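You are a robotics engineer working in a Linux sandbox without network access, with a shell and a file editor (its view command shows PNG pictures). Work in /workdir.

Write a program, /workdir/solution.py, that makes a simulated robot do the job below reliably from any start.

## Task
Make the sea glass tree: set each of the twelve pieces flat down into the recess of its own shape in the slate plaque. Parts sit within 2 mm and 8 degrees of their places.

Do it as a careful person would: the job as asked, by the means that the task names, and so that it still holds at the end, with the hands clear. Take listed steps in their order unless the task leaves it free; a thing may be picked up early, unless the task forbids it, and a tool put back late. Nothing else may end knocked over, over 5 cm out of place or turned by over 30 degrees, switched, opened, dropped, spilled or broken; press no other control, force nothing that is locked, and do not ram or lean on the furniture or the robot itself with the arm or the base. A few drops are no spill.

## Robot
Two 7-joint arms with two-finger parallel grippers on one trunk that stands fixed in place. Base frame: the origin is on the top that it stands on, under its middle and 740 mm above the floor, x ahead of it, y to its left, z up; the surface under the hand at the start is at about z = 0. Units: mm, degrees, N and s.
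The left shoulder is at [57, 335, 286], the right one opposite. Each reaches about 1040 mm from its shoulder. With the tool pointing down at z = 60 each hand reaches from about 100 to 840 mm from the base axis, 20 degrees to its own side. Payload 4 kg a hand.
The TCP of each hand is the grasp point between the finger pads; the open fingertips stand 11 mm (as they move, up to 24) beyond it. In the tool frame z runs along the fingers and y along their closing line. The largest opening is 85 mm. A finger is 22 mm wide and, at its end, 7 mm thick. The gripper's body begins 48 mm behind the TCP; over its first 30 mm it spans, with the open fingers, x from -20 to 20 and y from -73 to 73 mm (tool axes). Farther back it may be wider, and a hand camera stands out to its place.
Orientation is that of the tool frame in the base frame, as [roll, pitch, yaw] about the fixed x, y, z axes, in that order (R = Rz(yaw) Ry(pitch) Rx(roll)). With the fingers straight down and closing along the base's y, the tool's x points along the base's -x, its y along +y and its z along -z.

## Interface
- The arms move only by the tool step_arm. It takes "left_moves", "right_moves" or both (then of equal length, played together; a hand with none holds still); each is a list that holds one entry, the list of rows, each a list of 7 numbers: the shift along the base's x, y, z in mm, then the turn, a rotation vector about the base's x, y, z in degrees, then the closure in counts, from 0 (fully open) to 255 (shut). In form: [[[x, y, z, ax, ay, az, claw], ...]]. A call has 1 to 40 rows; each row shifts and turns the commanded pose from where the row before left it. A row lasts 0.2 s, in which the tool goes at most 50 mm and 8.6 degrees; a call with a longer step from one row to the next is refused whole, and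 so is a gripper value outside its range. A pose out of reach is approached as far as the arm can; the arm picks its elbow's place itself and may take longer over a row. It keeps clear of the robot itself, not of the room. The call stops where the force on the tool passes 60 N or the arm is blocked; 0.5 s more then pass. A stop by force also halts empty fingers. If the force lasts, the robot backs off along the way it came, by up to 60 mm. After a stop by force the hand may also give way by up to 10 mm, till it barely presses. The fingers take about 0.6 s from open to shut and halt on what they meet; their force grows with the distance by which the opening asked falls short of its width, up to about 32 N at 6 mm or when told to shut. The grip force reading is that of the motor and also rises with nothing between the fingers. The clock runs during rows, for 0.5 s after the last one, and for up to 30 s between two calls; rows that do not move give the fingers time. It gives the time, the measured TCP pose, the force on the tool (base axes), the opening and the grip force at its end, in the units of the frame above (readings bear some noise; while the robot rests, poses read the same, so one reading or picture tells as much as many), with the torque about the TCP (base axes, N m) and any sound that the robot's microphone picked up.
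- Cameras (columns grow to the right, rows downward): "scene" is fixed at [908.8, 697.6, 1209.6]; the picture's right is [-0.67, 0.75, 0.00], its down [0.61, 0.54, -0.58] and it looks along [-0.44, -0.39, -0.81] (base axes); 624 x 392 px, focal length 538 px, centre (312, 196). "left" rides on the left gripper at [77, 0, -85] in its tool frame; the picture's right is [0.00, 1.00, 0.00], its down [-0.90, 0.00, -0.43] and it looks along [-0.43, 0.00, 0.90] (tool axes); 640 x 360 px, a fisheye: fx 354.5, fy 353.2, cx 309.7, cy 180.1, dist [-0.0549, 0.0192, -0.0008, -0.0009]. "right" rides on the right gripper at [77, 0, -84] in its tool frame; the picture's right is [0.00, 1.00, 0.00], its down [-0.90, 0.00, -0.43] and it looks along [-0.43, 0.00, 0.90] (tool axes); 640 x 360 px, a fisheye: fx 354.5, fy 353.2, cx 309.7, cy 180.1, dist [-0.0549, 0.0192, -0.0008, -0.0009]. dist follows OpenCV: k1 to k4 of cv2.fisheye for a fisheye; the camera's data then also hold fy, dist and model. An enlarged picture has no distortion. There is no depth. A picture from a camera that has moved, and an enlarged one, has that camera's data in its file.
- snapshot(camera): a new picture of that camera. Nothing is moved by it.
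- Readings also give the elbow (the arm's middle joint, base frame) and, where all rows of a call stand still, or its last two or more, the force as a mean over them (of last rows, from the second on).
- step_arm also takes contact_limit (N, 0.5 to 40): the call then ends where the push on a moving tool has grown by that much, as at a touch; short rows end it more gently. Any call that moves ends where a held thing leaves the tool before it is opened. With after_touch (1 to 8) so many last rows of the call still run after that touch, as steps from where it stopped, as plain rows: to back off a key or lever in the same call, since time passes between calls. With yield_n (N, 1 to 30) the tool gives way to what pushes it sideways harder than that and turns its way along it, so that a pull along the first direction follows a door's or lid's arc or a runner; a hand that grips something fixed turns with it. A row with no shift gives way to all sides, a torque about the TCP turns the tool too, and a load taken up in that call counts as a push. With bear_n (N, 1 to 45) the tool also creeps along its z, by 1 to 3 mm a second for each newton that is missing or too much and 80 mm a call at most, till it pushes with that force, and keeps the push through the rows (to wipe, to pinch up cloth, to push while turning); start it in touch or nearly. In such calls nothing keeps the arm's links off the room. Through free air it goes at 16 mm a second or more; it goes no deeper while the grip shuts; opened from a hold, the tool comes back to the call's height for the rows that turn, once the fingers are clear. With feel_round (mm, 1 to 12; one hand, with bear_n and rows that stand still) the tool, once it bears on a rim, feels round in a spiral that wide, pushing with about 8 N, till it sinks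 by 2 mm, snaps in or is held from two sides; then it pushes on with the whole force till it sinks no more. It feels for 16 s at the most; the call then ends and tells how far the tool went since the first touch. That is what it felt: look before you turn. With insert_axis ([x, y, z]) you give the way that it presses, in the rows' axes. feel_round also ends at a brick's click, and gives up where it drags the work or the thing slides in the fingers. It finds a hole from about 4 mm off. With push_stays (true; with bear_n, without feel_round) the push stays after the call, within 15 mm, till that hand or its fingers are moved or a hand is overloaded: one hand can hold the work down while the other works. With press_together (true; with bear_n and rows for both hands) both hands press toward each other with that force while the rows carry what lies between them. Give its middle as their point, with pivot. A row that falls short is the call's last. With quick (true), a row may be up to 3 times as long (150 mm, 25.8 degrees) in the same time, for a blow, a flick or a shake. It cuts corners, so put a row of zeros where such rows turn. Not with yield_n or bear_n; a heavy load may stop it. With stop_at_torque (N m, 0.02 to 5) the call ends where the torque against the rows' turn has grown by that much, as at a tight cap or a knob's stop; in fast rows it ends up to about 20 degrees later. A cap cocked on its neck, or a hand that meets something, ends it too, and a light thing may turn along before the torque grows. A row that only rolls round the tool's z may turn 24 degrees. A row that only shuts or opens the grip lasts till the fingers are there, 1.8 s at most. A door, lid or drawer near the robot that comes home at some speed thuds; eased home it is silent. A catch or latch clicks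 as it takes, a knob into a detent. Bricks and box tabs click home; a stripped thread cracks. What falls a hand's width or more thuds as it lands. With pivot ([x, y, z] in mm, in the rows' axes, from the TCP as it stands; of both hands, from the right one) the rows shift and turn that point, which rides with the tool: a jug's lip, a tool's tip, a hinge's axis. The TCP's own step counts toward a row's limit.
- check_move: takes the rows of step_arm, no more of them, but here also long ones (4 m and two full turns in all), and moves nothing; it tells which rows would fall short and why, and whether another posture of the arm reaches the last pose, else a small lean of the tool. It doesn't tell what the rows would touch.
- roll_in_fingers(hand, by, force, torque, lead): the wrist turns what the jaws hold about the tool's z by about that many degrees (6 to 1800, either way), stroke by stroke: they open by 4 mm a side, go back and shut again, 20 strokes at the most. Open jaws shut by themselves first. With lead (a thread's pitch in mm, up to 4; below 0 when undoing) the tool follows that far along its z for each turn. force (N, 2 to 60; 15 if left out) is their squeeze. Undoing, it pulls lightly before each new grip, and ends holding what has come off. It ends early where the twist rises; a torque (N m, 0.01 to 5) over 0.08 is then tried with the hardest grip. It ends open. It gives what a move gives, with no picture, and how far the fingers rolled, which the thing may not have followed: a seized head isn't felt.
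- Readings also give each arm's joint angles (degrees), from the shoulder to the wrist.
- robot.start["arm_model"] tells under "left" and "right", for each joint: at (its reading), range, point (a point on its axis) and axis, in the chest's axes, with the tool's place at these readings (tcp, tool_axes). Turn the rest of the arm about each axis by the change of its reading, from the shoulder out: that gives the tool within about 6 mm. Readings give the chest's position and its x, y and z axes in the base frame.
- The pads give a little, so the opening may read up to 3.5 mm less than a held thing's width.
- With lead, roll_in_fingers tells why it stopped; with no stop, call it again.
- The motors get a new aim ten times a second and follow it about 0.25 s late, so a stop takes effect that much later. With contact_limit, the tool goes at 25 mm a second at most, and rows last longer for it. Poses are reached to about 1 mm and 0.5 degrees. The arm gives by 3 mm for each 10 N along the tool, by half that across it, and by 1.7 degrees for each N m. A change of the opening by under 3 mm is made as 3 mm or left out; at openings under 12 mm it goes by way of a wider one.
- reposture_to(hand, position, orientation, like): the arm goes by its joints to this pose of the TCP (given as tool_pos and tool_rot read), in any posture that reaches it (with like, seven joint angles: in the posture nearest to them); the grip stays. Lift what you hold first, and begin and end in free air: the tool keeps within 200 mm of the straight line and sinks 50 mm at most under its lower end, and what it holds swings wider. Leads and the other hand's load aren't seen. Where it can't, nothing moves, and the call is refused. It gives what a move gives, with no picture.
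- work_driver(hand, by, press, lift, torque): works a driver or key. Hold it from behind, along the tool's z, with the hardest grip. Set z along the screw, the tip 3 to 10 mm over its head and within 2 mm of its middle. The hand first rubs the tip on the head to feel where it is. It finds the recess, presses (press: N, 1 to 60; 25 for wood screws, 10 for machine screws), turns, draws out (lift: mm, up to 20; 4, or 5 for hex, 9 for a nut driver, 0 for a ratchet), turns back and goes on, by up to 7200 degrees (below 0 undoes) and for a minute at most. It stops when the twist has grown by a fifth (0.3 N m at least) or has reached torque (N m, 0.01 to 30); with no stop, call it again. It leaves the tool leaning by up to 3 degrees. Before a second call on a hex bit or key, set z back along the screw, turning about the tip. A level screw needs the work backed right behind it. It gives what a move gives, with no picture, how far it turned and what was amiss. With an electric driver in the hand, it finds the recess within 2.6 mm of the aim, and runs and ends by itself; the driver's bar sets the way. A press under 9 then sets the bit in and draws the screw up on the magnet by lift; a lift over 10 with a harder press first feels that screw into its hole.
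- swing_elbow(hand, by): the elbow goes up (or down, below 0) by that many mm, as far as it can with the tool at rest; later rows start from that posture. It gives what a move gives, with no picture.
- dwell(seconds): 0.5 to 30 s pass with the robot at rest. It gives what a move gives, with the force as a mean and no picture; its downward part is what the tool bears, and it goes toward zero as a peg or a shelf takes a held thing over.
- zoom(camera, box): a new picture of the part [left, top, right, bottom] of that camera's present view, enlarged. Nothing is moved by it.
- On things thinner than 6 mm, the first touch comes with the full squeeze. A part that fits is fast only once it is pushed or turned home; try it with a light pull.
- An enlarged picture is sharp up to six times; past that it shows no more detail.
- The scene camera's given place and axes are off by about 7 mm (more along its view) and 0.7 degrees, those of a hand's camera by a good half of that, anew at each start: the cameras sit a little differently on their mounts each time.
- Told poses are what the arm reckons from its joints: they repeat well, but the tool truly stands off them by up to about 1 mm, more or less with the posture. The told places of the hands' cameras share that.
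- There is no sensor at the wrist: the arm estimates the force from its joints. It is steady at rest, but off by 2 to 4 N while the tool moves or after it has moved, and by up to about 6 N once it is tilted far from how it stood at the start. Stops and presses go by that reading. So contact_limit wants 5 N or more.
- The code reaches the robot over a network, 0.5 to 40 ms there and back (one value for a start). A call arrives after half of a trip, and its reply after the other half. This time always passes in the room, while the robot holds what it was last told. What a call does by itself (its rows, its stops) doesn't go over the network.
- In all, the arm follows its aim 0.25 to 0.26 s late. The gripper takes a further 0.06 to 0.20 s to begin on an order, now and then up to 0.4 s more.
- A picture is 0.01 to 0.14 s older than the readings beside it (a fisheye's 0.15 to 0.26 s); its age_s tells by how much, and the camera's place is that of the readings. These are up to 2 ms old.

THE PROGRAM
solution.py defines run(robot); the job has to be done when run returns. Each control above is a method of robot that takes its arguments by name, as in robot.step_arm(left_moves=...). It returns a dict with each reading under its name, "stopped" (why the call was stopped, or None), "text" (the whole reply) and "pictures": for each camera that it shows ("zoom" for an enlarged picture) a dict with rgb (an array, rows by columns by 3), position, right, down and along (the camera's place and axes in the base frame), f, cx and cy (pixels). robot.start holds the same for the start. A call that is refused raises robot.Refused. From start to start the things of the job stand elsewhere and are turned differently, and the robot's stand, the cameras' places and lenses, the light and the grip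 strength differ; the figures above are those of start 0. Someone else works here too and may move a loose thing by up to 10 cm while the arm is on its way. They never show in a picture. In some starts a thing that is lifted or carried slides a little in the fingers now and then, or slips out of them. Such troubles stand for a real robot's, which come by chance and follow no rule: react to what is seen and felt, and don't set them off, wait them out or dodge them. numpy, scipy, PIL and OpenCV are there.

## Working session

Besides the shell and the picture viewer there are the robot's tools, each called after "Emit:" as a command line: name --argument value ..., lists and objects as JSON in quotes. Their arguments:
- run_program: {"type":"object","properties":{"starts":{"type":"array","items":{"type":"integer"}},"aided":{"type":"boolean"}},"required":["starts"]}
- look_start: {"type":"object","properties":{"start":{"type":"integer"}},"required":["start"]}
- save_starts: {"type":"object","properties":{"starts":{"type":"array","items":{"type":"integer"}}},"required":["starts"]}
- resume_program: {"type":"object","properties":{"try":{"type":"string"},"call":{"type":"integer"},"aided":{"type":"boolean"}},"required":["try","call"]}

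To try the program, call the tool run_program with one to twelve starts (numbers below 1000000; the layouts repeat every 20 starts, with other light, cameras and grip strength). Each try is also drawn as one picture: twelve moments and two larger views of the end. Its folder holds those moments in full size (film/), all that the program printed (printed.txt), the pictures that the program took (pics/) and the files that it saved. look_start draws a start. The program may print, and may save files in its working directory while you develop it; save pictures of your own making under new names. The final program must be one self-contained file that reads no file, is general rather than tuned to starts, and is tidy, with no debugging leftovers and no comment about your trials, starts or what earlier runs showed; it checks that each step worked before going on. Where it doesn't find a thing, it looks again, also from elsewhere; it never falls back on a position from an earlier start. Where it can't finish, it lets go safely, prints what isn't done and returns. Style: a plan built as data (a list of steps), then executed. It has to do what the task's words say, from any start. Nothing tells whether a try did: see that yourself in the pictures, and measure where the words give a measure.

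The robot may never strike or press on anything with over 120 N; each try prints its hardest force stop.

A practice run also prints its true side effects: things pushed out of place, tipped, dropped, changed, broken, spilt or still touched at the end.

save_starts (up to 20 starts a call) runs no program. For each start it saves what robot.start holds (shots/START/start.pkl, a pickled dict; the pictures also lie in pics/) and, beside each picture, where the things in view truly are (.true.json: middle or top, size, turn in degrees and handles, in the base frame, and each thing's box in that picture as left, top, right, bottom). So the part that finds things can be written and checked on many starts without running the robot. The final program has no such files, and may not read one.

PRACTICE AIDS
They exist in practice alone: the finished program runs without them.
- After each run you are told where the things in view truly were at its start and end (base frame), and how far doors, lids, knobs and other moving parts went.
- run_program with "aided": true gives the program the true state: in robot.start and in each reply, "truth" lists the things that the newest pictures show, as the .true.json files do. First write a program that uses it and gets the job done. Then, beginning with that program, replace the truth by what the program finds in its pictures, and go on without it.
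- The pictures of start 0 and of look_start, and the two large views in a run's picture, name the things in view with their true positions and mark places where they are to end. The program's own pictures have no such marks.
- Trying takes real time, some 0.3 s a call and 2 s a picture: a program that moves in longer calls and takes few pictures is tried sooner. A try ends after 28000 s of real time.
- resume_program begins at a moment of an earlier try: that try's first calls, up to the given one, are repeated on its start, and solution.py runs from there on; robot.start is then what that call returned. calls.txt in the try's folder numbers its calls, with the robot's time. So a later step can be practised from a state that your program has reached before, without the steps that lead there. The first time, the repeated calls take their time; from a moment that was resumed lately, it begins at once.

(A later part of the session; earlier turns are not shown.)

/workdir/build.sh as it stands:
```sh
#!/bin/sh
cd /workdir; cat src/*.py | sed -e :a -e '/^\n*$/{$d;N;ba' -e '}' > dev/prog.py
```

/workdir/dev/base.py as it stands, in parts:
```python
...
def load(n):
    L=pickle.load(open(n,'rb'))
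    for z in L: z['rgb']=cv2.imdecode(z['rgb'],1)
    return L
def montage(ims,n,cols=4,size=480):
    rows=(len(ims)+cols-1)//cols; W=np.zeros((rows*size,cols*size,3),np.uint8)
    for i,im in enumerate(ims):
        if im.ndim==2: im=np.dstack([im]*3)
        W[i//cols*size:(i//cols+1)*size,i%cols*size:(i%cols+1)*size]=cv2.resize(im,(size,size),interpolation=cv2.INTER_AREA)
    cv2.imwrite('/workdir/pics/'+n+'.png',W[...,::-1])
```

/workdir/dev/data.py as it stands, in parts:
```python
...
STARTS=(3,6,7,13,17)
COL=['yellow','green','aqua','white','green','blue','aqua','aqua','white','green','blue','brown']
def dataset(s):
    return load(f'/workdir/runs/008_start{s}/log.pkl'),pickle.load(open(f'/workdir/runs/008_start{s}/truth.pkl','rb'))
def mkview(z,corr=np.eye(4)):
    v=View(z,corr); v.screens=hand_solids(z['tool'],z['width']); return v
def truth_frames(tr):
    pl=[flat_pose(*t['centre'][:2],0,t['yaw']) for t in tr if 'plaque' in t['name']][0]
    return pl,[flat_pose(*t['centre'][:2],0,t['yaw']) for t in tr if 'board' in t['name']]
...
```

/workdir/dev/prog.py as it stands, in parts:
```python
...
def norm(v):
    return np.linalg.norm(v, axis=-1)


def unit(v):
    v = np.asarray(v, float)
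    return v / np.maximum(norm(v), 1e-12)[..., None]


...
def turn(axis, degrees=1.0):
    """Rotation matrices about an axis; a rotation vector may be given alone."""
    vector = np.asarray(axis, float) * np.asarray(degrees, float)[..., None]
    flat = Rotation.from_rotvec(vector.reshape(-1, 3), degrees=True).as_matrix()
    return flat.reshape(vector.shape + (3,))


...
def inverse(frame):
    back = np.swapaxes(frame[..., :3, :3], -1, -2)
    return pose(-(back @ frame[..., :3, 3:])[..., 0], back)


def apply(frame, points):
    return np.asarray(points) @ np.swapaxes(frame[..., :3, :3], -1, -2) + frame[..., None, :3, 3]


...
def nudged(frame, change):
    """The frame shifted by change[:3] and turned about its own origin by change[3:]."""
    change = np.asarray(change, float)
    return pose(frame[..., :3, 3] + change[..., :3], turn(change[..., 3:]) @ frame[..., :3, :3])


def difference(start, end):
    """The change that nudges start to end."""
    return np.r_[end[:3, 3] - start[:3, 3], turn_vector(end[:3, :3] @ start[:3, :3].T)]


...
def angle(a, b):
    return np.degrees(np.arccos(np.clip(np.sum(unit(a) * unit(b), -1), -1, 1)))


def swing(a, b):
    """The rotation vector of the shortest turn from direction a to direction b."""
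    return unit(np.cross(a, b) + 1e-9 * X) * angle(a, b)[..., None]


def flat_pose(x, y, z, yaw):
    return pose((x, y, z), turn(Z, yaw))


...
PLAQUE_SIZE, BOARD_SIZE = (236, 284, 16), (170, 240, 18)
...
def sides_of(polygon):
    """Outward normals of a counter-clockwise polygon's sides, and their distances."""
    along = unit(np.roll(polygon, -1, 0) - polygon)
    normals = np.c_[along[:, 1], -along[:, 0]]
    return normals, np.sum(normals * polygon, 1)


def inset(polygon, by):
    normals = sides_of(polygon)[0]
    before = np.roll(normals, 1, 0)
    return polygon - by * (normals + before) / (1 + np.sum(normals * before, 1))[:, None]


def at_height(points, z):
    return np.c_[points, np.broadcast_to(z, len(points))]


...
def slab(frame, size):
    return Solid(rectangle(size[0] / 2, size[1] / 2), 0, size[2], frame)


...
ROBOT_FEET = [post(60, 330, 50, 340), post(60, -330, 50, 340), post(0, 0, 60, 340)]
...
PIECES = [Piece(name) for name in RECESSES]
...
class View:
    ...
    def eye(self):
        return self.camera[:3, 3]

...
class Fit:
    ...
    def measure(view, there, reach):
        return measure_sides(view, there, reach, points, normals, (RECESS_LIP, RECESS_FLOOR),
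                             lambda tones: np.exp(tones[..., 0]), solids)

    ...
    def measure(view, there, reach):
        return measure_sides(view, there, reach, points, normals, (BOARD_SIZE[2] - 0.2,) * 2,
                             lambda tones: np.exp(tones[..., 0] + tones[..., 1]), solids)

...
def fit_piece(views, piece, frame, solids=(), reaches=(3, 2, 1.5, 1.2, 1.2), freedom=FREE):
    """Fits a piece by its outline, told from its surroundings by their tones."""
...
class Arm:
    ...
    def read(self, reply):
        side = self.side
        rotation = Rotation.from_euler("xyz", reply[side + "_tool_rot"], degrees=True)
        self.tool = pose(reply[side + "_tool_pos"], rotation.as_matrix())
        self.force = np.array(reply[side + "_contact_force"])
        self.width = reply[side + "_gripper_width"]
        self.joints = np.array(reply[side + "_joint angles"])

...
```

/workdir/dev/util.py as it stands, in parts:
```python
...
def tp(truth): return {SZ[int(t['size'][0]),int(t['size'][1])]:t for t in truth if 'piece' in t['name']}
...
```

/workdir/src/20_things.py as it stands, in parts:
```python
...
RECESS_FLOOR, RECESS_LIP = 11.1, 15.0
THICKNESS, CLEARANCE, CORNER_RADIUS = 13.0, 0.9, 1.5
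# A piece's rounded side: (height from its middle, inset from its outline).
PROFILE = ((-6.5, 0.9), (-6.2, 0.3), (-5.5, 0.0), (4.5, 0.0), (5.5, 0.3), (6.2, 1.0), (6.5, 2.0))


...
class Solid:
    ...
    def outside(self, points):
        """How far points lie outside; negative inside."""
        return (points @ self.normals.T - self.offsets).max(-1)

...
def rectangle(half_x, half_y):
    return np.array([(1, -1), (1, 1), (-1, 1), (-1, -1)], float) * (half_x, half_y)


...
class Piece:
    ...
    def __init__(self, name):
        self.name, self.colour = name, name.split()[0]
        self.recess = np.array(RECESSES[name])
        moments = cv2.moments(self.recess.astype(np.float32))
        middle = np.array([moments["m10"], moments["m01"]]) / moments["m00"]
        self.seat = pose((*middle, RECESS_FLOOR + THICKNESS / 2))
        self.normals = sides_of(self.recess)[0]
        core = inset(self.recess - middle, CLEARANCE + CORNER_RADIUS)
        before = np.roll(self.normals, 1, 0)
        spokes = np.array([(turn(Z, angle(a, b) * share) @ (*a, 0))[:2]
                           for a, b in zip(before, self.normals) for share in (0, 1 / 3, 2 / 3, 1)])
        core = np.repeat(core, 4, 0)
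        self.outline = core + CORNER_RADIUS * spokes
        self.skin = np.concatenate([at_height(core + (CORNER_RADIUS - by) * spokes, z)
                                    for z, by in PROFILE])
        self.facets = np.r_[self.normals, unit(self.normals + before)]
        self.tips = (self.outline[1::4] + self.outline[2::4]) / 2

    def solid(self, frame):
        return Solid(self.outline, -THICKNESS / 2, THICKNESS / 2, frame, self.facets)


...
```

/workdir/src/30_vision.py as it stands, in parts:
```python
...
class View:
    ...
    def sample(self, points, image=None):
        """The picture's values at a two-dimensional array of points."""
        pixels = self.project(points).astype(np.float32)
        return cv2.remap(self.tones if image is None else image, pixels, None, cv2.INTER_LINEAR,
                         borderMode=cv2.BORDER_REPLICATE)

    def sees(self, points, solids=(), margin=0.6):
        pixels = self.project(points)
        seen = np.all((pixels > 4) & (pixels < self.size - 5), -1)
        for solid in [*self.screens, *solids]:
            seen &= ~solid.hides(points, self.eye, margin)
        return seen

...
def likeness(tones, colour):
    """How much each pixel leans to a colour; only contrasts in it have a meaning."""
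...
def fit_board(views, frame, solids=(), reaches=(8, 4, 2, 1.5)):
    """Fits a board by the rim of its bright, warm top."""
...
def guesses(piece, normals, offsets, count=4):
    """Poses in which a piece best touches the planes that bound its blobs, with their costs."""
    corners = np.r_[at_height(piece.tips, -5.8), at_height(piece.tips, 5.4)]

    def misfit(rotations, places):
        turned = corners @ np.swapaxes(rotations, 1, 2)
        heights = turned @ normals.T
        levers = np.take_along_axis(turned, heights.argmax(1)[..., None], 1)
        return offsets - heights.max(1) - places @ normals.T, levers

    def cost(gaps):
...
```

```bash
cd /workdir && cat dev/util.py dev/base.py dev/data.py dev/t_cal.py dev/t_rec.py solution.py
```

```text
import sys,pickle,time,json,os
sys.path.insert(0,'/workdir/dev')
import numpy as np, cv2
from prog import *
from base import load, montage
np.set_printoptions(precision=2,suppress=True,linewidth=170)
SZ={(33,35):0,(41,32):1,(34,29):2,(41,25):3,(37,32):4,(40,21):5,(34,30):6,(43,28):7,(30,29):8,(39,25):9,(39,30):10,(38,25):11}
def tp(truth): return {SZ[int(t['size'][0]),int(t['size'][1])]:t for t in truth if 'piece' in t['name']}
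MOUNT0=pose([77.5,0,-84.3],np.array([[0,1,0],[-.9025,0,-.4307],[-.4307,0,.9025]]).T)
class Rec:
    def __init__(s,robot): s.rb=robot; s.log=[]; s.arms={h:Arm(robot,h) for h in SIDES}
    def zoom(s,h,box,**tag):
        r=s.rb.zoom(camera=h,box=[float(b) for b in box]); z=dict(r['pictures']['zoom']); z.update(tag,hand=h,box=box)
        if h!='scene': a=s.arms[h]; z.update(tool=a.tool,width=a.width,q=a.joints)
        z['rgb']=cv2.imencode('.png',z['rgb'])[1].ravel()
        s.log.append(z); return z
    def pix(s,h,P):
        v=apply(inverse(s.arms[h].tool@MOUNT0),[P])[0]; r=np.hypot(v[0],v[1]); th=np.arctan2(r,v[2])
        td=th*(1-.0549*th**2+.0192*th**4-.0008*th**6-.0009*th**8)
        return np.array([309.7+354.5*td*v[0]/r,180.1+353.2*td*v[1]/r]),np.linalg.norm(v)
    def zoom_at(s,h,P,size,strict=False,**tag):
        u,d=s.pix(h,P); a=min(size/2/d*354,180); v=np.clip(u,a,np.array([640,360])-a)
        if strict and (norm(u-v)>a*.3): return None
        return s.zoom(h,[v[0]-a,v[1]-a,v[0]+a,v[1]+a],**tag)
    def save(s,n='log.pkl'): pickle.dump(s.log,open(n,'wb'))
def cam_pose(c,target,yaw):
    R=turn(Z,yaw)@np.array([[0,1,0],[1,0,0],[0,0,-1.]]).T
    return pose(c,turn(swing(-Z,np.array(target,float)-c))@R)@inverse(MOUNT0)
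def camT(z): 
    R=np.array([z['right'],z['down'],z['along']]).T; u,_,v=np.linalg.svd(R); return pose(z['position'],u@v)
def proj(z,P,T=None):
    v=apply(inverse(camT(z) if T is None else T),P); return v[...,:2]/v[...,2:]*z['f']+[z['cx'],z['cy']]
def gn(res,x,nprior,its=4,eps=1e-3,c=2.0,damp=1e-6):
    x=np.array(x,float)
    for _ in range(its):
        r=res(x); J=np.array([(res(x+eps*e)-r)/eps for e in np.eye(len(x))]).T
        w=1/(1+(r/max(c,2*np.median(abs(r))))**2); 
        if nprior: w[-nprior:]=1
        x-=np.linalg.solve(J.T@(J*w[:,None])+damp*np.eye(len(x)),J.T@(w*r))
    return x
class Spy:
    """Logs every call and reply."""
    def __init__(s,robot): s._r=robot; s.start=robot.start; s.Refused=robot.Refused; s.calls=[]
    def __getattr__(s,n):
        def f(**k):
            t=time.time()
            try: r=getattr(s._r,n)(**k)
            except s.Refused as e:
                s.calls.append((n,k,{'refused':str(e)},time.time()-t)); raise
            s.calls.append((n,k,{a:b for a,b in r.items() if a!='pictures'},time.time()-t)); return r
        return f
    def save(s): pickle.dump(s.calls,open('calls.pkl','wb'))
import time, pickle
import numpy as np, cv2
from scipy.spatial.transform import Rotation as Ro
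np.set_printoptions(precision=2,suppress=True,linewidth=170)
DOWN=np.diag([-1.,1,-1])
def rot(ax,deg): return Ro.from_euler(ax,deg,degrees=True).as_matrix()
def unit(v): return v/np.linalg.norm(v,axis=-1,keepdims=True)
UP,FORE,HAND=420.8,314.3,309.5
LIM=np.array([[-175,175],[-126,126],[-175,175],[2,145],[-175,175],[-117,117],[-175,175.]])
def ik(side,p,R,sw):
    sg=1 if side=='left' else -1
    S=np.array([60,330*sg,285.8]); W=p-HAND*R[:,2]
    d=W-S; L=np.linalg.norm(d); u=d/L
    c=(UP**2+L**2-FORE**2)/(2*UP*L)
    if abs(c)>1: return None
    v=unit(np.array([0,0,1.])-u[2]*u); w=np.cross(u,v)
    E=S+UP*(c*u+np.sqrt(1-c*c)*(np.cos(np.radians(sw))*v+np.sin(np.radians(sw))*w))
    a=(E-S)/UP; b=(W-E)/FORE
    q1=np.degrees(np.arctan2(a[1],a[0])); q2=np.degrees(np.arccos(a[2]))
    R2=rot('z',q1)@rot('y',q2); bl=R2.T@b
    q3=np.degrees(np.arctan2(bl[1],bl[0])); q4=np.degrees(np.arccos(bl[2]))
    M=(R2@rot('z',q3)@rot('y',q4)).T@R@np.diag([-1,-1,1.])
    q5,q6,q7=Ro.from_matrix(M).as_euler('ZYZ',degrees=True)
    return np.array([-sg*q1,q2,sg*q3,q4,sg*q5,q6,sg*q7])
def margin(side,p,R):
    best=(-99,None)
    for sw in range(-60,61,15):
        q=ik(side,p,R,sw)
        if q is None: continue
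        m=np.minimum(q-LIM[:,0],LIM[:,1]-q); m[3]=min(m[3],q[3]-15)
        m=min(m.min(),20)-abs(sw)*0.1
        if m>best[0]: best=(m,q)
    return best
class Bot:
    def __init__(s,robot):
        s.rb=robot; s.r=robot.start; s.log=[]; s.claw={'left':0,'right':0}; s.truth0=robot.start.get('truth'); s.cmd={h:s.pose(h) for h in s.claw}
    def pose(s,h): return np.array(s.r[h+'_tool_pos']), Ro.from_euler('xyz',s.r[h+'_tool_rot'],degrees=True).as_matrix()
    def rows(s,h,p,R,step=40,still=0):
        p0,R0=s.cmd[h]
        d=np.array(p)-p0; w=Ro.from_matrix(R@R0.T).as_rotvec(degrees=True)
        n=int(max(np.linalg.norm(d)/step,np.linalg.norm(w)/8))+1
        return [[float(v) for v in r] for r in [[*(d/n),*(w/n),s.claw[h]]]*n+[[0]*6+[s.claw[h]]]*still]
    def step(s,h,rows,**k):
        s.r=s.rb.step_arm(**{h+'_moves':[rows]},**k); return s.r
    def go(s,h,p,R,step=40,still=2,**k):
        s.step(h,s.rows(h,p,R,step,still),**k); s.cmd[h]=(np.array(p,float),R)
        if s.r['stopped'] or np.linalg.norm(s.pose(h)[0]-p)>3: s.cmd[h]=s.pose(h)
        return s.r
    def check(s,h,p,R):
        return s.rb.check_move(**{h+'_moves':[s.rows(h,p,R)]})['text']
    def travel(s,h,p,R):
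        t=s.check(h,p,R)
        if 'every row' in t: s.go(h,p,R); return True
        m,q=margin(h,p,R)
        try:
            s.r=s.rb.reposture_to(hand=h,position=[float(v) for v in p],orientation=[float(v) for v in Ro.from_matrix(R).as_euler('xyz',degrees=True)],**({} if q is None else dict(like=[float(v) for v in q])))
            s.cmd[h]=(np.array(p,float),R); s.go(h,p,R); return True
        except s.rb.Refused as e:
            print('refused',str(e)[:150]); return False
    def grip(s,h,c,n=5):
        s.claw[h]=c; return s.step(h,[[0]*6+[c]]*n)
    def zoom(s,h,box,**tag):
        r=s.rb.zoom(camera=h,box=[float(b) for b in box]); z=dict(r['pictures']['zoom']); z.update(tag,hand=h,box=box)
        if h!='scene': z.update(tool=s.pose(h),width=s.r[h+'_gripper_width'],q=s.r[h+'_joint angles'])
        z['truth']=r.get('truth')
        s.log.append(z); return z
    def cam(s,h):
        p,R=s.pose(h); return p+R@[77.5,0,-84.3], R@np.array([[0,1,0],[-.9025,0,-.4307],[-.4307,0,.9025]]).T
    def pix(s,h,X):
        c,R=s.cam(h); v=R.T@(np.array(X)-c); r=np.hypot(v[0],v[1]); th=np.arctan2(r,v[2])
        td=th*(1-.0549*th**2+.0192*th**4-.0008*th**6-.0009*th**8)
        return np.array([309.7+354.5*td*v[0]/r,180.1+353.2*td*v[1]/r]),np.linalg.norm(v)
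    def zoom_at(s,h,X,size,**tag):
        u,d=s.pix(h,X); a=min(size/2/d*354,180); u=np.clip(u,a,np.array([640,360])-a)
        return s.zoom(h,[u[0]-a,u[1]-a,u[0]+a,u[1]+a],**tag)
    def save(s,n='log.pkl'):
        for z in s.log:
            if z['rgb'].ndim==3: z['rgb']=cv2.imencode('.png',z['rgb'])[1].ravel()
        pickle.dump(s.log,open(n,'wb'))
def load(n):
    L=pickle.load(open(n,'rb'))
    for z in L: z['rgb']=cv2.imdecode(z['rgb'],1)
    return L
def montage(ims,n,cols=4,size=480):
    rows=(len(ims)+cols-1)//cols; W=np.zeros((rows*size,cols*size,3),np.uint8)
    for i,im in enumerate(ims):
        if im.ndim==2: im=np.dstack([im]*3)
        W[i//cols*size:(i//cols+1)*size,i%cols*size:(i%cols+1)*size]=cv2.resize(im,(size,size),interpolation=cv2.INTER_AREA)
    cv2.imwrite('/workdir/pics/'+n+'.png',W[...,::-1])
from util import *
STARTS=(3,6,7,13,17)
COL=['yellow','green','aqua','white','green','blue','aqua','aqua','white','green','blue','brown']
def dataset(s):
    return load(f'/workdir/runs/008_start{s}/log.pkl'),pickle.load(open(f'/workdir/runs/008_start{s}/truth.pkl','rb'))
def mkview(z,corr=np.eye(4)):
    v=View(z,corr); v.screens=hand_solids(z['tool'],z['width']); return v
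def truth_frames(tr):
    pl=[flat_pose(*t['centre'][:2],0,t['yaw']) for t in tr if 'plaque' in t['name']][0]
    return pl,[flat_pose(*t['centre'][:2],0,t['yaw']) for t in tr if 'board' in t['name']]
def draw(z,v,piece,frame,solids=(),im=None,col=(255,0,255)):
    im=z['rgb'].copy() if im is None else im
    p,n=contour(v,piece,frame,120); s=v.sees(p,solids)
    for u,ok in zip(v.project(p),s): cv2.circle(im,tuple(np.round(u).astype(int)),2,col if ok else (0,0,0),-1)
    return im
from data import *
out={}
for s in (0,)+STARTS:
    if s: L,tr=dataset(s); pl,bo=truth_frames(tr)
    else: L=load('/workdir/runs/007_start0/log.pkl'); pl=flat_pose(315,115,0,90)
    obs=[]
    for z in L:
        if z['kind']!='plaque': continue
        v=mkview(z); f=fit_plaque([v],pl,PIECES,reaches=(10,8,5,3)); f=fit_plaque([v],f.frame,PIECES,reaches=(3,2,1.5,1),freedom=FREE)
        if f.error<.3 and f.seen>.5: obs.append((z['hand'],v.told,inverse(v.told)@f.frame))
        else: print('bad',s,z.get('st'),round(f.error,2),round(f.seen,2),end='; ')
    def res(x):
        P=nudged(pl,[x[12],x[13],0,0,0,x[14]])
        return np.r_[np.concatenate([difference(P,T@nudged(np.eye(4),x[:6] if h=='left' else x[6:12])@M)/[.4,.4,.4,.15,.15,.08] for h,T,M in obs]),x[:12]/np.tile([4,4,4,.5,.5,.5],2)]
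    x=least_squares(res,np.zeros(15)).x; print('\n',s,len(obs),x,(res(x)[:-12].reshape(-1,6)*[.4,.4,.4,.15,.15,.08]).std(0))
    out[s]=dict(left=nudged(np.eye(4),x[:6]),right=nudged(np.eye(4),x[6:12]),plaque=nudged(pl,[x[12],x[13],0,0,0,x[14]]))
pickle.dump(out,open('cal.pkl','wb'))
from data import *
cal=pickle.load(open('cal.pkl','rb')); rng=np.random.default_rng(0)
def box_truth(p,f):
    lo,hi=p.outline.min(0),p.outline.max(0); c=apply(f,[[*(lo+hi)/2,0]])[0]
    return c,yaw_of(f),angle(f[:3,2],Z)
ims=[];keep=[]
for s in (0,)+STARTS:
    if s: L,tr=dataset(s); pl,bo=truth_frames(tr)
    else: L=load('/workdir/runs/007_start0/log.pkl'); bo=[flat_pose(330,-130,0,90),flat_pose(330,360,0,90)]
    solids=[slab(cal[s]['plaque'],PLAQUE_SIZE)]+[slab(b,BOARD_SIZE) for b in bo]+ROBOT_FEET
    for k in range(12):
        Zs=[z for z in L if z['kind']=='piece' and z['k']==k]; t=Zs[0]['t']
        V=[mkview(z,cal[s][z['hand']]) for z in Zs]
        t0=time.time()
        F=recognise(V,[p for p in PIECES if p.colour==COL[k]],np.array(t['centre'])+rng.normal(0,3,3),solids)
        if not F: print(s,k,len(V),'none'); ims+=[z['rgb'] for z in Zs[:2]]; continue
        f=F[0]; c,yaw,tilt=box_truth(f.piece,f.frame)
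        oth=[g for g in F[1:] if g.piece is not f.piece or not near(g.frame,f.frame,3,12)]
        dy=(yaw-t['yaw']+180)%360-180
        bad=f.piece is not PIECES[k] or abs(tilt-t['tilt'])>3 or norm(c-t['centre'])>2.2 or abs(dy)>3
        if not bad: keep.append((s,k,f.frame))
        if bad or f.error>.2 or (oth and oth[0].error<1.3*f.error):
            print(s,k,len(V),'BAD' if bad else '   ',PIECES.index(f.piece),(c-t['centre']).round(1),round(dy,1),round(tilt,1),t['tilt'],'err',round(f.error,2),round(f.seen,2),[round(g.error,2) for g in oth[:2]],round(time.time()-t0,1))
            if bad: ims+=[draw(z,v,f.piece,f.frame,solids) for z,v in list(zip(Zs,V))[:2]]
print(len(keep)); pickle.dump(keep,open('fits.pkl','wb'))
if ims: montage(ims[:24],'a',6,300)
import sys; sys.path.insert(0,'/workdir/dev')
from util import *
def run(robot):
    robot=Spy(robot); out=open('out.txt','w')
    b=Rec(robot); L,R=b.arms['left'],b.arms['right']
    truth=robot.start['truth']; T=tp(truth)
    pl=[t for t in truth if 'plaque' in t['name']][0]; c=np.array(pl['centre'])
    def tv(a,g,**k):
        try: a.travel(g,height=120,**k); a.rest(); return True
        except Trouble as e: print(e,len(robot.calls),comfort(a.side,g),joint_angles(a.side,g),a.joints,file=out); return False
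    park=lambda a: tv(a,pose([330,SIDES[a.side]*700,250],turn(Z,180+50*SIDES[a.side])@TOOL_DOWN))
    rng=np.random.default_rng(int(abs(c[0]*c[1])))
    for a,o in ((R,L),(L,R)):
        park(o); h=a.side; s=SIDES[h]
        for i,(cam,tg,yaw) in enumerate((((170,150,440),(290,150,0),0),((330,-20,420),(330,130,0),90),((500,300,440),(390,300,0),180),((300,520,420),(280,380,0),-120))):
            if tv(a,cam_pose(np.array(cam)*[1,s,1.],np.array(tg)*[1,s,1],yaw*s)):
                print(h,i,a.joints,file=out)
                for x0 in (20,260): b.zoom(h,[x0,0,x0+360,360],kind='wide',st=i)
                b.zoom_at(h,c+[0,0,8],300,kind='plaque',st=i)
                for k,t in T.items():
                    p=np.array(t['centre'])
                    if (p[1]>c[1])==(h=='left'): b.zoom_at(h,p,75,True,kind='piece',k=k,t=t,st=i)
        n=0
        while n<6:
            g=pose([rng.uniform(130,520),s*rng.uniform(-150,480),40],turn([*rng.normal(0,18,2),0])@turn(Z,rng.uniform(0,360))@TOOL_DOWN)
            up=shifted(g,-g[:3,2]*50)
            g=shifted(g,Z*35); up=shifted(up,Z*35)
            if min(comfort(h,g),comfort(h,up))<5: continue
            n+=1
            if tv(a,up,then=[g]):
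                ok=a.follow([g]); print('down',ok,comfort(h,g).round(),a.joints,joint_angles(h,g).round(),file=out); a.follow([up])
    b.save(); robot.save(); pickle.dump(truth,open('truth.pkl','wb'))
```

```bash
cd /workdir/dev && cat > t_v.py <<'E'
from data import *
L=load('/workdir/runs/007_start0/log.pkl')
from collections import Counter
print(Counter((z['kind'],z.get('k')) for z in L))
ims=[]
for k in (0,1,5,8):
    ims+=[z['rgb'] for z in L if z['kind']=='piece' and z['k']==k][:3]
montage(ims,'a',4,400)
E
python3 t_v.py
```

```text
Counter({('recess', None): 35, ('plaque', None): 14, ('grip', None): 8, ('piece', 0): 3, ('piece', 1): 3, ('piece', 10): 3, ('piece', 6): 3, ('piece', 7): 3, ('piece', 3): 2, ('piece', 8): 2, ('piece', 9): 2, ('piece', 2): 2, ('piece', 4): 2, ('piece', 11): 2, ('piece', 5): 1})
```

View /workdir/pics/a.png

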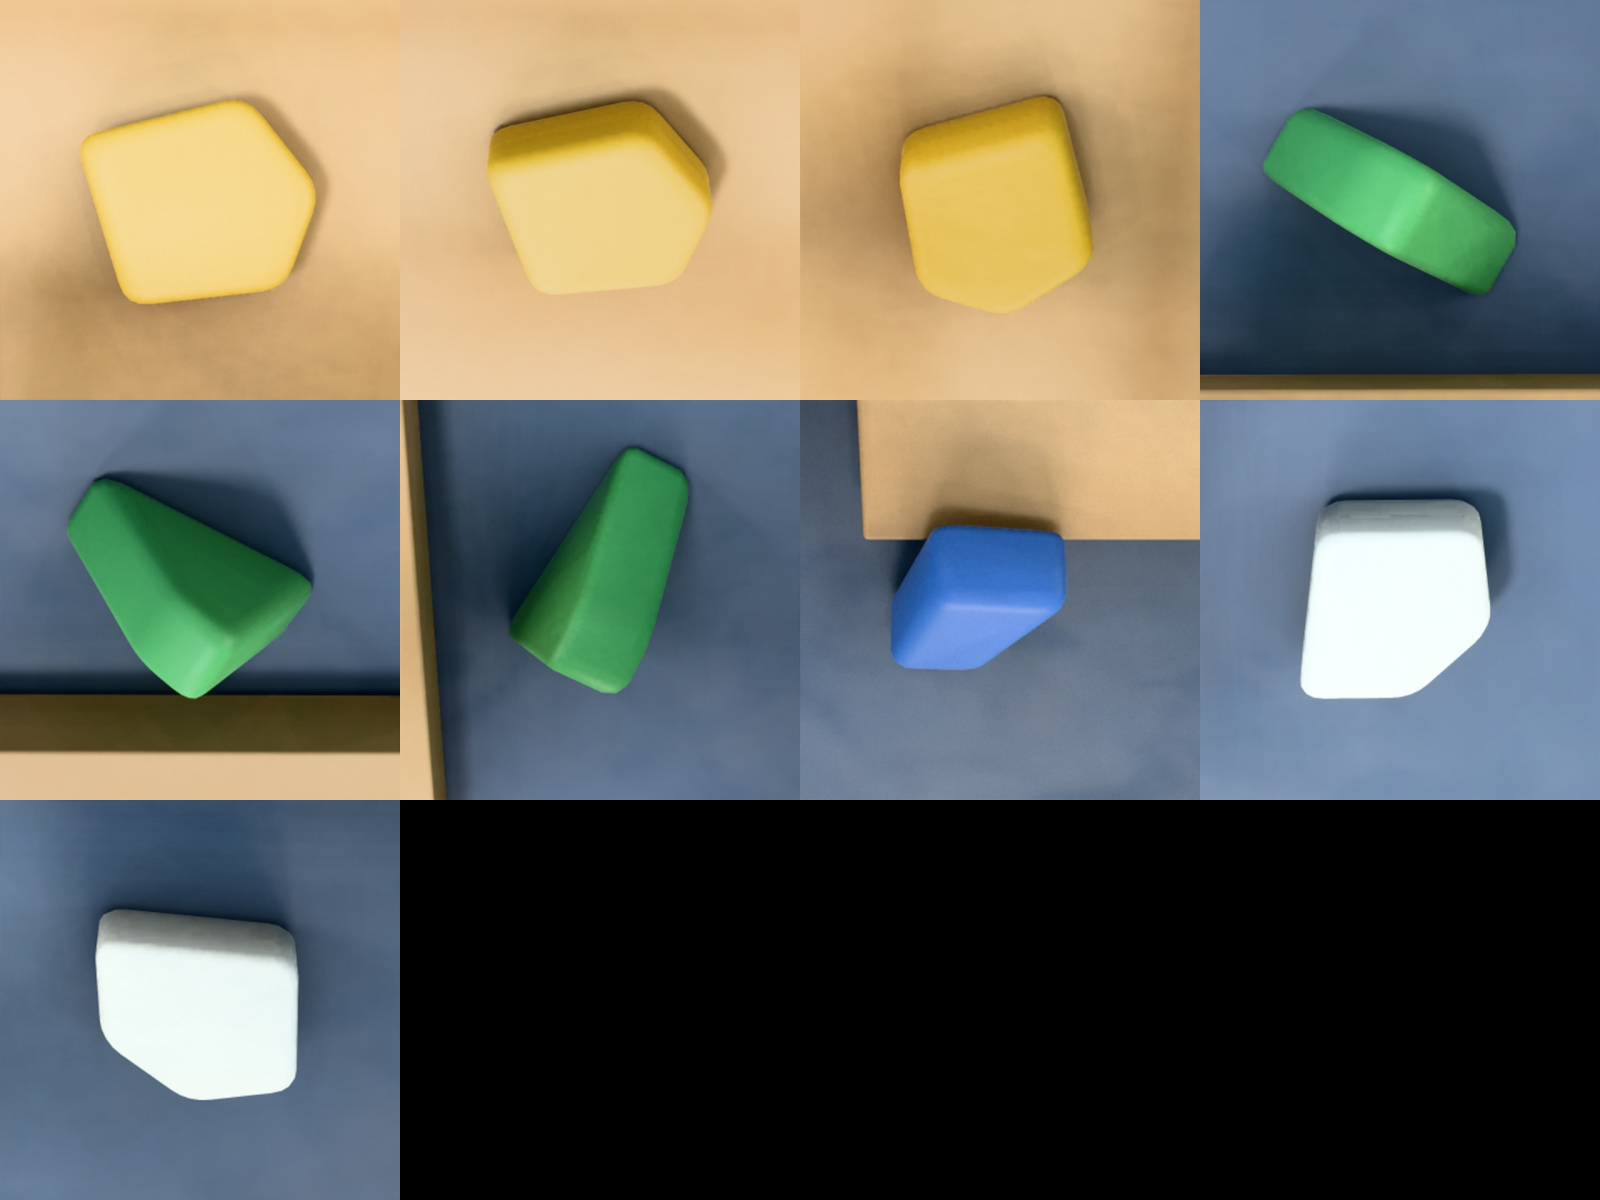

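```bash
cd /workdir/dev && cat > t_shape.py <<'E'
from data import *
import prog
cal=pickle.load(open('cal.pkl','rb')); fits=pickle.load(open('fits.pkl','rb'))
# gather edge planes
def edges(view,piece,there,solids,reach=1.3):
    out={}
    orig=prog.fit_edges
    def fake(views,frame,measure,reaches,freedom,slack=0):
        out['m']=measure(views[0],frame,reach); return Fit(frame,0,0)
    prog.fit_edges=fake
    try: fit_piece([view],piece,there,solids)
    finally: prog.fit_edges=orig
    return out['m']
D=[]
for s in (0,)+STARTS:
    if s: L,tr=dataset(s); pl,bo=truth_frames(tr)
    else: L=load('/workdir/runs/007_start0/log.pkl'); bo=[flat_pose(330,-130,0,90),flat_pose(330,360,0,90)]
    solids=[slab(cal[s]['plaque'],PLAQUE_SIZE)]+[slab(b,BOARD_SIZE) for b in bo]+ROBOT_FEET
    for ss,k,f in fits:
        if ss!=s: continue
        Zs=[z for z in L if z['kind']=='piece' and z['k']==k]; t=Zs[0]['t']; obs=[]
        for z in Zs:
            v=mkview(z,cal[s][z['hand']]); g=fit_piece([v],PIECES[k],f,solids,reaches=(1.5,1.2),freedom=np.array([1,1,1,.1,.1,.1]))
            p,n,o,sh=edges(v,PIECES[k],g.frame,solids)
            if len(p)>30 and g.error<.3: obs.append((v.eye,p+n*o[:,None],n,v.focal))
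        if len(obs)>=2: D.append((s,k,f,t['tilt'],obs))
pickle.dump(D,open('edges.pkl','wb')); print(len(D))
E
python3 t_shape.py
cat > t_shape2.py <<'E'
from data import *
D=pickle.load(open('edges.pkl','rb'))
def skin(k,P,mode):
    cl,cut,rt,rb,th,ht,hb=P
    p=PIECES[k]; poly=inset(p.recess-p.seat[:2,3],cl)
    a,b=np.roll(poly,1,0)-poly,np.roll(poly,-1,0)-poly
    t=np.linspace(0,1,7)[:,None,None]
    if mode=='bez':
        ca=np.minimum(cut,.45*norm(a))[:,None]; cb=np.minimum(cut,.45*norm(b))[:,None]
        A,B=unit(a)*ca,unit(b)*cb
        pts=poly+(1-t)**2*A+t**2*B; tan=unit(-(1-t)*A+t*B); nor=np.stack([tan[...,1],-tan[...,0]],-1)
    else:
        n=p.normals; bf=np.roll(n,1,0); nor=unit(bf*(1-t)+n*t); pts=inset(poly,cut)+cut*nor
    pts,nor=pts.reshape(-1,2),nor.reshape(-1,2)
    out=[]
    for q in np.radians([0,22,45,68,90]):
        out.append(at_height(pts-nor*rt*(1-np.cos(q)),th/2-ht+ht*np.sin(q)))
        out.append(at_height(pts-nor*rb*(1-np.cos(q)),-th/2+hb-hb*np.sin(q)))
    return np.concatenate(out)
def solve(P,mode,frames,its=3):
    R=[];S={k:skin(k,P,mode) for k in range(12)}; tl=[]
    for i,(s,k,f0,tilt,obs) in enumerate(D):
        f=frames[i]; N=np.concatenate([o[2] for o in obs]); Q=np.concatenate([o[1] for o in obs]); vi=np.concatenate([[j]*len(o[1]) for j,o in enumerate(obs)])
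        E=np.concatenate([[o[0]]*len(o[1]) for o in obs]); ray=unit(Q-E); N=unit(N-ray*(N*ray).sum(1)[:,None]); off=(N*Q).sum(1)
        m=len(obs); x=np.zeros(3*m)
        for _ in range(its):
            W=apply(f,S[k]); H=W@N.T; j=H.argmax(0)
            r=off-H.max(0)-(N*x.reshape(m,3)[vi]).sum(1)
            J=np.zeros((len(r),6+3*m)); J[:,:3]=N; J[:,3:6]=np.radians(np.cross(W[j]-f[:3,3],N))
            for a in range(m): J[vi==a,6+3*a:9+3*a]=N[vi==a]
            w=30/(1+(r/.2)**2); A=J.T@(J*w[:,None]); bb=J.T@(w*r)
            A[6:,6:]+=np.eye(3*m)/.35**2; bb[6:]-=x/.35**2
            if FLAT and tilt in (0,180):
                sw=swing(f[:3,2],Z*np.sign(f[2,2])); A[3,3]+=100;A[4,4]+=100; bb[3:5]+=100*sw[:2]
            st=np.linalg.solve(A,bb); f=nudged(f,st[:6]); x+=st[6:]
        R.append(r-J@st); frames[i]=f; tl.append(abs(angle(f[:3,2],Z)-tilt))
    return np.concatenate(R),np.array(tl)
for mode,P0 in (('bez',[.9,3,2,1,13,2,1]),('rad',[.9,2.5,2,1,13,2,1])):
    FLAT=True; frames=[d[2] for d in D]; P=np.array(P0,float); solve(P,mode,frames,6)
    for it in range(5):
        r=solve(P,mode,frames)[0]; J=np.array([(solve(P+.05*e,mode,list(frames),2)[0]-r)/.05 for e in np.eye(7)]).T
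        w=1/(1+(r/.2)**2); P-=np.linalg.solve(J.T@(J*w[:,None])+.3*np.eye(7),J.T@(w*r)); P=np.maximum(P,.1)
    print(mode,P,np.minimum(abs(r),.8).mean().round(3),np.median(abs(r)).round(3))
    FLAT=False; tl=solve(P,mode,frames,8)[1]; print(' tilt err',np.percentile(tl,[50,80,95,100]))
E
time python3 t_shape2.py
```

```text
53
bez [ 0.98  3.07  1.6   1.21 12.42  2.14  1.45] 0.126 0.079
 tilt err [1.1  1.74 2.43 3.16]
rad [ 1.03  2.13  2.16  1.   12.58  2.18  1.28] 0.144 0.086
 tilt err [1.3  1.89 2.48 6.85]
real	0m3.482s
user	0m3.563s
sys	0m0.124s
```

```bash
cd /workdir/dev && cat >> t_shape2.py <<'E'
print('---- per corner')
P=np.array([1.0,3.05,1.6,1.2,12.45,2.1,1.45]); FLAT=True; frames=[d[2] for d in D]; r=solve(P,'bez',frames,8)[0]
i0=0; acc={}
for (s,k,f0,tilt,obs),f in zip(D,frames):
    for e,Q,N,fo in obs:
        rr=r[i0:i0+len(Q)]; i0+=len(Q)
        n=N@f[:3,:3]; q=apply(inverse(f),Q); p=PIECES[k]; poly=inset(p.recess-p.seat[:2,3],1.0)
        for a,b,c in zip(n,q,rr):
            if abs(a[2])>.8: continue
            d=norm(poly-b[:2]); 
            if d.min()<2.6: acc.setdefault((k,'c',d.argmin()),[]).append(c)
            elif d.min()>4:
                nn,of=sides_of(poly); acc.setdefault((k,'s',(nn@b[:2]-of).argmax()),[]).append(c)
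for k in range(12):
    n=len(PIECES[k].recess)
    print(k,'corner',np.array([np.median(acc.get((k,'c',i),[9])) for i in range(n)]),'side',np.array([np.median(acc.get((k,'s',i),[9])) for i in range(n)]))
E
python3 t_shape2.py | tail -13
```

```text
---- per corner
0 corner [ 0.07 -0.11 -0.12 -0.02 -0.31] side [-0.03  0.11 -0.03  0.04  0.01]
1 corner [-0.16 -0.08  0.05  0.02] side [ 0.04 -0.01 -0.04  0.02]
2 corner [-0.13 -0.23 -0.06 -0.11] side [-0.01 -0.01 -0.01  0.01]
3 corner [ 0.08 -0.02 -0.09  0.11  0.02] side [9.   0.   0.12 0.02 0.01]
4 corner [-0.1  -0.08 -0.11  0.1 ] side [ 0.01  0.1  -0.02 -0.03]
5 corner [-0.09 -0.06 -0.14 -0.13] side [-0.01  0.   -0.01  0.01]
6 corner [-0.11 -0.08 -0.11 -0.03 -0.13 -0.12] side [0.13 0.03 0.1  0.12 0.06 0.06]
7 corner [-0.14 -0.09 -0.03 -0.08] side [0.01 0.02 0.02 0.05]
8 corner [-0.06 -0.09 -0.08 -0.16 -0.05] side [0.04 0.09 0.05 0.06 0.07]
9 corner [-0.05 -0.16 -0.04 -0.06 -0.12] side [0.1  0.   0.09 0.06 0.02]
10 corner [ 0.03 -0.07 -0.13 -0.14] side [-0.01  0.04  0.02  0.  ]
11 corner [-0.08 -0.1  -0.27 -0.01] side [ 0.04  0.01  0.06 -0.02]
```

```bash
cd /workdir && python3 - <<'E'
import re
s=open('src/20_things.py').read()
s=s.replace('''THICKNESS, CLEARANCE, CORNER_RADIUS = 13.0, 0.9, 1.5
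# A piece's rounded side: (height from its middle, inset from its outline).
PROFILE = ((-6.5, 0.9), (-6.2, 0.3), (-5.5, 0.0), (4.5, 0.0), (5.5, 0.3), (6.2, 1.0), (6.5, 2.0))
''','''THICKNESS, CLEARANCE, CORNER_CUT = 12.5, 0.95, 3.25
# A piece's rounded side: (height from its middle, inset from its outline).
PROFILE = ((-6.25, 1.2), (-6.05, 0.6), (-5.55, 0.17), (-4.8, 0.0),
           (4.15, 0.0), (5.2, 0.22), (5.95, 0.8), (6.25, 1.6))
''')
a=s.index('        core = inset(self.recess - middle'); b=s.index('    def solid(self, frame):')
s=s[:a]+'''        corners = inset(self.recess - middle, CLEARANCE)[:, None]
        back, ahead = (unit(np.roll(corners, by, 0) - corners) for by in (1, -1))
        share = np.linspace(0, 1, 5)[:, None]
        curves = corners + CORNER_CUT * ((1 - share) ** 2 * back + share ** 2 * ahead)
        spokes = unit(share * ahead - (1 - share) * back)[..., ::-1] * (1, -1)
        self.outline, self.tips = curves.reshape(-1, 2), curves[:, 2]
        self.facets = np.r_[self.normals, spokes[:, 2]]
        self.skin = np.concatenate([at_height((curves - by * spokes).reshape(-1, 2), z)
                                    for z, by in PROFILE])

'''+s[b:]
open('src/20_things.py','w').write(s)
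s=open('src/30_vision.py').read()
s=s.replace('at_height(piece.tips, -5.8), at_height(piece.tips, 5.4)','at_height(piece.tips, -5.5), at_height(piece.tips, 5.1)')
open('src/30_vision.py','w').write(s)
E
cat > src/35_chart.py <<'E'
# ---------------------------------------------------------------- searching the table

CELL = 3
GRID = np.stack(np.meshgrid(np.arange(0, 720, CELL), np.arange(-690, 690, CELL), indexing="ij"), -1)


def chart(view, height):
    """The view's tones as seen from straight above, and where it sees the table."""
    points = np.dstack([GRID, np.full(GRID.shape[:2], height)])
    return view.sample(points, cv2.GaussianBlur(view.tones, (0, 0), 1.2)), view.sees(points, margin=4)


def blend(layers, seen):
    """The mean of charted layers; its median stands in where nothing is seen."""
    count = np.sum(seen, 0)
    mean = np.sum(np.multiply(layers, seen), 0) / np.maximum(count, 1)
    return np.where(count > 0, mean, np.median(mean[count > 0])).astype(np.float32)


def match_shape(image, layers, yaws, count):
    """The level frames where a pattern best matches; layers are its (polygon, value) pairs."""
    half = int(max(norm(polygon).max() for polygon, _ in layers) / CELL) + 1
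    padded = cv2.copyMakeBorder(image, *[half] * 4, cv2.BORDER_CONSTANT, value=float(np.median(image)))
    scores = []
    for yaw in yaws:
        pattern = np.full((2 * half + 1,) * 2, np.nan, np.float32)
        for polygon, value in layers:
            cells = (polygon @ turn(Z, yaw)[:2, :2].T)[:, ::-1] / CELL + half
            cv2.fillConvexPoly(pattern, np.round(cells * 16).astype(np.int32), value, shift=4)
        pattern = np.nan_to_num(pattern - np.nanmean(pattern))
        scores.append(cv2.matchTemplate(padded, pattern, cv2.TM_CCORR))
    scores, frames = np.array(scores), []
    for _ in range(count):
        which, *cell = np.unravel_index(scores.argmax(), scores.shape)
        place = GRID[tuple(cell)]
        frames.append(flat_pose(*place, 0, yaws[which]))
        scores[:, norm(GRID - place) < 160] = -np.inf
    return frames


def spot_furniture(views):
    """Rough frames of the plaque, dark with bright recesses, and of the two wooden boards."""
    tones, seen = zip(*(chart(view, PLAQUE_SIZE[2]) for view in views))
    light, red, blue = np.moveaxis(np.array(tones), -1, 0)
    light, warmth = blend(light, seen), blend(np.clip(red - blue, 0, 0.3), seen)
    detail = np.tanh(3 * (light - cv2.GaussianBlur(light, (0, 0), 25 / CELL)))
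    outline = rectangle(PLAQUE_SIZE[0] / 2, PLAQUE_SIZE[1] / 2)
    pattern = [(outline, 0)] + [(piece.recess, 1) for piece in PIECES]
    plaque = match_shape(detail, pattern, np.arange(0, 360, 3), 1)[0]
    outline = rectangle(BOARD_SIZE[0] / 2, BOARD_SIZE[1] / 2)
    pattern = [(inset(outline, -25), 0), (outline, 1)]
    return plaque, match_shape(warmth, pattern, np.arange(0, 180, 2), 2)


def disc(mm):
    return cv2.getStructuringElement(cv2.MORPH_ELLIPSE, (int(mm / CELL) // 2 * 2 + 1,) * 2)


def spot_colours(views, height):
    """For each colour, a map of how much a patch of a piece's size stands out in it."""
    tones, seen = zip(*(chart(view, height) for view in views))
    maps = {}
    for colour in {piece.colour for piece in PIECES}:
        layers = []
        for layer, visible in zip(tones, seen):
            score = cv2.morphologyEx(likeness(layer, colour), cv2.MORPH_OPEN, disc(13))
            ground = cv2.morphologyEx(np.where(visible, score, 1), cv2.MORPH_OPEN, disc(58))
            layers.append(cv2.GaussianBlur(np.maximum(score - ground, 0) * visible, (0, 0), 6 / CELL))
        strength = blend(np.sqrt(layers), seen) ** 2
        maps[colour] = strength * np.minimum(np.sum(seen, 0) / 2, 1)
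    return maps


def peaks(strength, count):
    """The strongest places of a map, a piece's size apart."""
    strength, places = strength.copy(), []
    for _ in range(count):
        cell = np.unravel_index(strength.argmax(), strength.shape)
        places.append((strength[cell], GRID[cell]))
        strength[norm(GRID - GRID[cell]) < 30] = 0
    return places


E
./build.sh; cd dev; python3 t_rec.py; cat > t_sv.py <<'E'
from data import *
cal=pickle.load(open('cal.pkl','rb'))
ims=[]
for s in STARTS:
    L,tr=dataset(s); pl,bo=truth_frames(tr); T=tp(tr)
    Zs=[z for z in L if z['kind']=='wide' and z['st']<3]
    V=[mkview(z) for z in Zs]
    for v in V: v.screens+=ROBOT_FEET
    t0=time.time(); P,B=spot_furniture(V); t1=time.time()
    V=[mkview(z,cal[s][z['hand']]) for z in Zs]
    for v in V: v.screens+=ROBOT_FEET
    print(s,len(V),difference(pl,P)[[0,1,5]],end=' ')
    for b in B:
        tb=min(bo,key=lambda f:norm(f[:3,3]-b[:3,3])); f=fit_board(V,b)
        d=lambda b:(difference(tb,b)[[0,1,5]]+[0,0,90])%[1e9,1e9,180]*[0,0,1]-[0,0,90]+difference(tb,b)[[0,1,5]]*[1,1,0]
        print(d(b),d(f.frame),round(f.error,2),end=' ')
    t2=time.time(); M=spot_colours(V,20); print(round(t1-t0,1),round(time.time()-t2,1))
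    off=slab(cal[s]['plaque'],PLAQUE_SIZE).outside(np.dstack([GRID,np.full(GRID.shape[:2],8)]))>0
    for c,m in M.items():
        ks=[k for k in T if COL[k]==c]; o=[]
        for st,p in peaks(m*off,len(ks)+2):
            d=min(norm(np.array(T[k]['centre'][:2])-p) for k in ks); o.append(f'{st:.3f}'+(f'({d:.0f})' if d<20 else '[X]'))
        print('   ',c,*o)
E
python3 t_sv.py
```

```text
0 5 1 none
3 0 3 BAD 0 [ 3.4 -0.3 -0.9] -113.8 56.1 64 err 0.34 1.0 [0.42, 0.47] 0.2
3 3 4     3 [0.3 1.3 0.3] 0.4 89.0 90 err 0.21 0.92 [0.31, 0.41] 0.4
3 5 4 BAD 5 [2.1 1.1 3.3] -0.8 90.9 90 err 0.27 0.93 [0.28, 0.32] 0.6
3 6 3 BAD 6 [0.3 0.5 1.3] 0.1 176.0 180 err 0.12 1.0 [0.38, 0.45] 0.4
3 8 4 BAD 8 [-0.5  1.3  2.7] -0.3 25.9 0 err 0.3 0.99 [0.4, 0.43] 0.5
13 7 3 BAD 7 [-2.2  0.5  1.2] 0.2 0.7 0 err 0.14 1.0 [0.39, 0.4] 0.4
13 11 3 BAD 11 [-1.  -0.6  2.3] 0.1 90.7 90 err 0.18 0.94 [0.28, 0.34] 0.3
17 4 4 BAD 4 [-1.4  1.3  1.5] 0.1 89.8 90 err 0.17 0.92 [0.47] 0.4
64
3 12 [2. 1. 0.] [-3. -1.  1.] [-0.    0.53  0.31] 0.32 [ 317. -426.    0.] [ 318.6  -428.76    0.23] 0.53 3.2 2.6
    aqua 0.197(4) 0.165(10) 0.160(5) 0.013[X] 0.008[X]
    white 0.226(3) 0.183(7) 0.168[X] 0.152[X]
    yellow 0.144(4) 0.090[X] 0.077[X]
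    blue 0.233(4) 0.216(7) 0.058[X] 0.052[X]
    brown 0.204(6) 0.080[X] 0.066[X]
    green 0.297(6) 0.281(4) 0.261(7) 0.015[X] 0.013[X]
6 12 [-2.  0.  0.] [ 1. -5. -1.] [-0.19  0.58  0.2 ] 0.32 [ 1.  7. -2.] [ 0.8   0.42 -0.23] 0.34 2.9 2.5
    aqua 0.135(3) 0.110(6) 0.108(6) 0.011[X] 0.011[X]
    white 0.279(4) 0.208(7) 0.121[X] 0.104[X]
    yellow 0.160(4) 0.152[X] 0.143[X]
    blue 0.203(1) 0.186(6) 0.033[X] 0.026[X]
    brown 0.143(6) 0.039[X] 0.035[X]
    green 0.282(2) 0.250(5) 0.210(10) 0.056[X] 0.033[X]
7 12 [-1. -1.  1.] [-1.  4.  1.] [ 0.73  0.31 -0.4 ] 0.34 [2. 0. 0.] [0.89 0.66 0.05] 0.2 2.9 2.6
    aqua 0.122(2) 0.101(4) 0.090(4) 0.007[X] 0.005[X]
    white 0.303(5) 0.277(7) 0.138[X] 0.134[X]
    yellow 0.097[X] 0.087[X] 0.084[X]
    blue 0.278(6) 0.261(4) 0.049[X] 0.043[X]
    brown 0.182(5) 0.071[X] 0.060[X]
    green 0.275(3) 0.261(5) 0.230(8) 0.026[X] 0.024[X]
13 10 [-2. -2.  1.] [ 0.  0. -1.] [-0.66 -0.79 -0.48] 0.33 [-1. -3.  0.] [-1.15 -0.05 -0.18] 0.29 2.5 2.1
    aqua 0.159(4) 0.120(9) 0.116(6) 0.019[X] 0.008[X]
    white 0.322(5) 0.190(9) 0.094[X] 0.082[X]
    yellow 0.091(1) 0.083[X] 0.063[X]
    blue 0.274(4) 0.240(2) 0.102[X] 0.045[X]
    brown 0.179(7) 0.137[X] 0.128[X]
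    green 0.292(7) 0.273(2) 0.260(4) 0.011[X] 0.009[X]
17 12 [1. 4. 2.] [-1.  0.  0.] [-0.96  1.27  0.01] 0.24 [4. 4. 1.] [-0.19  1.12 -0.01] 0.36 3.0 2.6
    aqua 0.173(2) 0.170(3) 0.122(6) 0.030[X] 0.021[X]
    white 0.317(5) 0.291(1) 0.104[X] 0.103[X]
    yellow 0.121(8) 0.115[X] 0.083[X]
    blue 0.213(5) 0.208(4) 0.035[X] 0.031[X]
    brown 0.179(2) 0.070[X] 0.054[X]
    green 0.302(4) 0.299(1) 0.224(4) 0.036[X] 0.023[X]
```

```bash
cd /workdir/dev; cat > t_sv2.py <<'E'
from data import *
cal=pickle.load(open('cal.pkl','rb'))
rows=[]
for s in (3,7,13):
    L,tr=dataset(s)
    Zs=[z for z in L if z['kind']=='wide' and z['st']<3]
    V=[mkview(z,cal[s][z['hand']]) for z in Zs]
    for v in V: v.screens+=ROBOT_FEET
    pts=np.dstack([GRID,np.full(GRID.shape[:2],20)])
    seen=[v.sees(pts,margin=4) for v in V]; rgb=np.array([v.sample(pts,z['rgb']) for v,z in zip(V,Zs)]).astype(float)
    m=np.dstack([blend(rgb[...,i],seen) for i in range(3)]); M=spot_colours(V,20)
    y=np.clip(np.dstack([M['yellow'],M['brown'],M['white']])*1200,0,255); y[np.sum(seen,0)<2]=60
    rows.append(np.hstack([m,y]))
im=np.vstack(rows).astype(np.uint8); cv2.imwrite('/workdir/pics/a.png',cv2.resize(im,None,fx=1.7,fy=1.7)[...,::-1])
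E
python3 t_sv2.py
```

```text
(no output)
```

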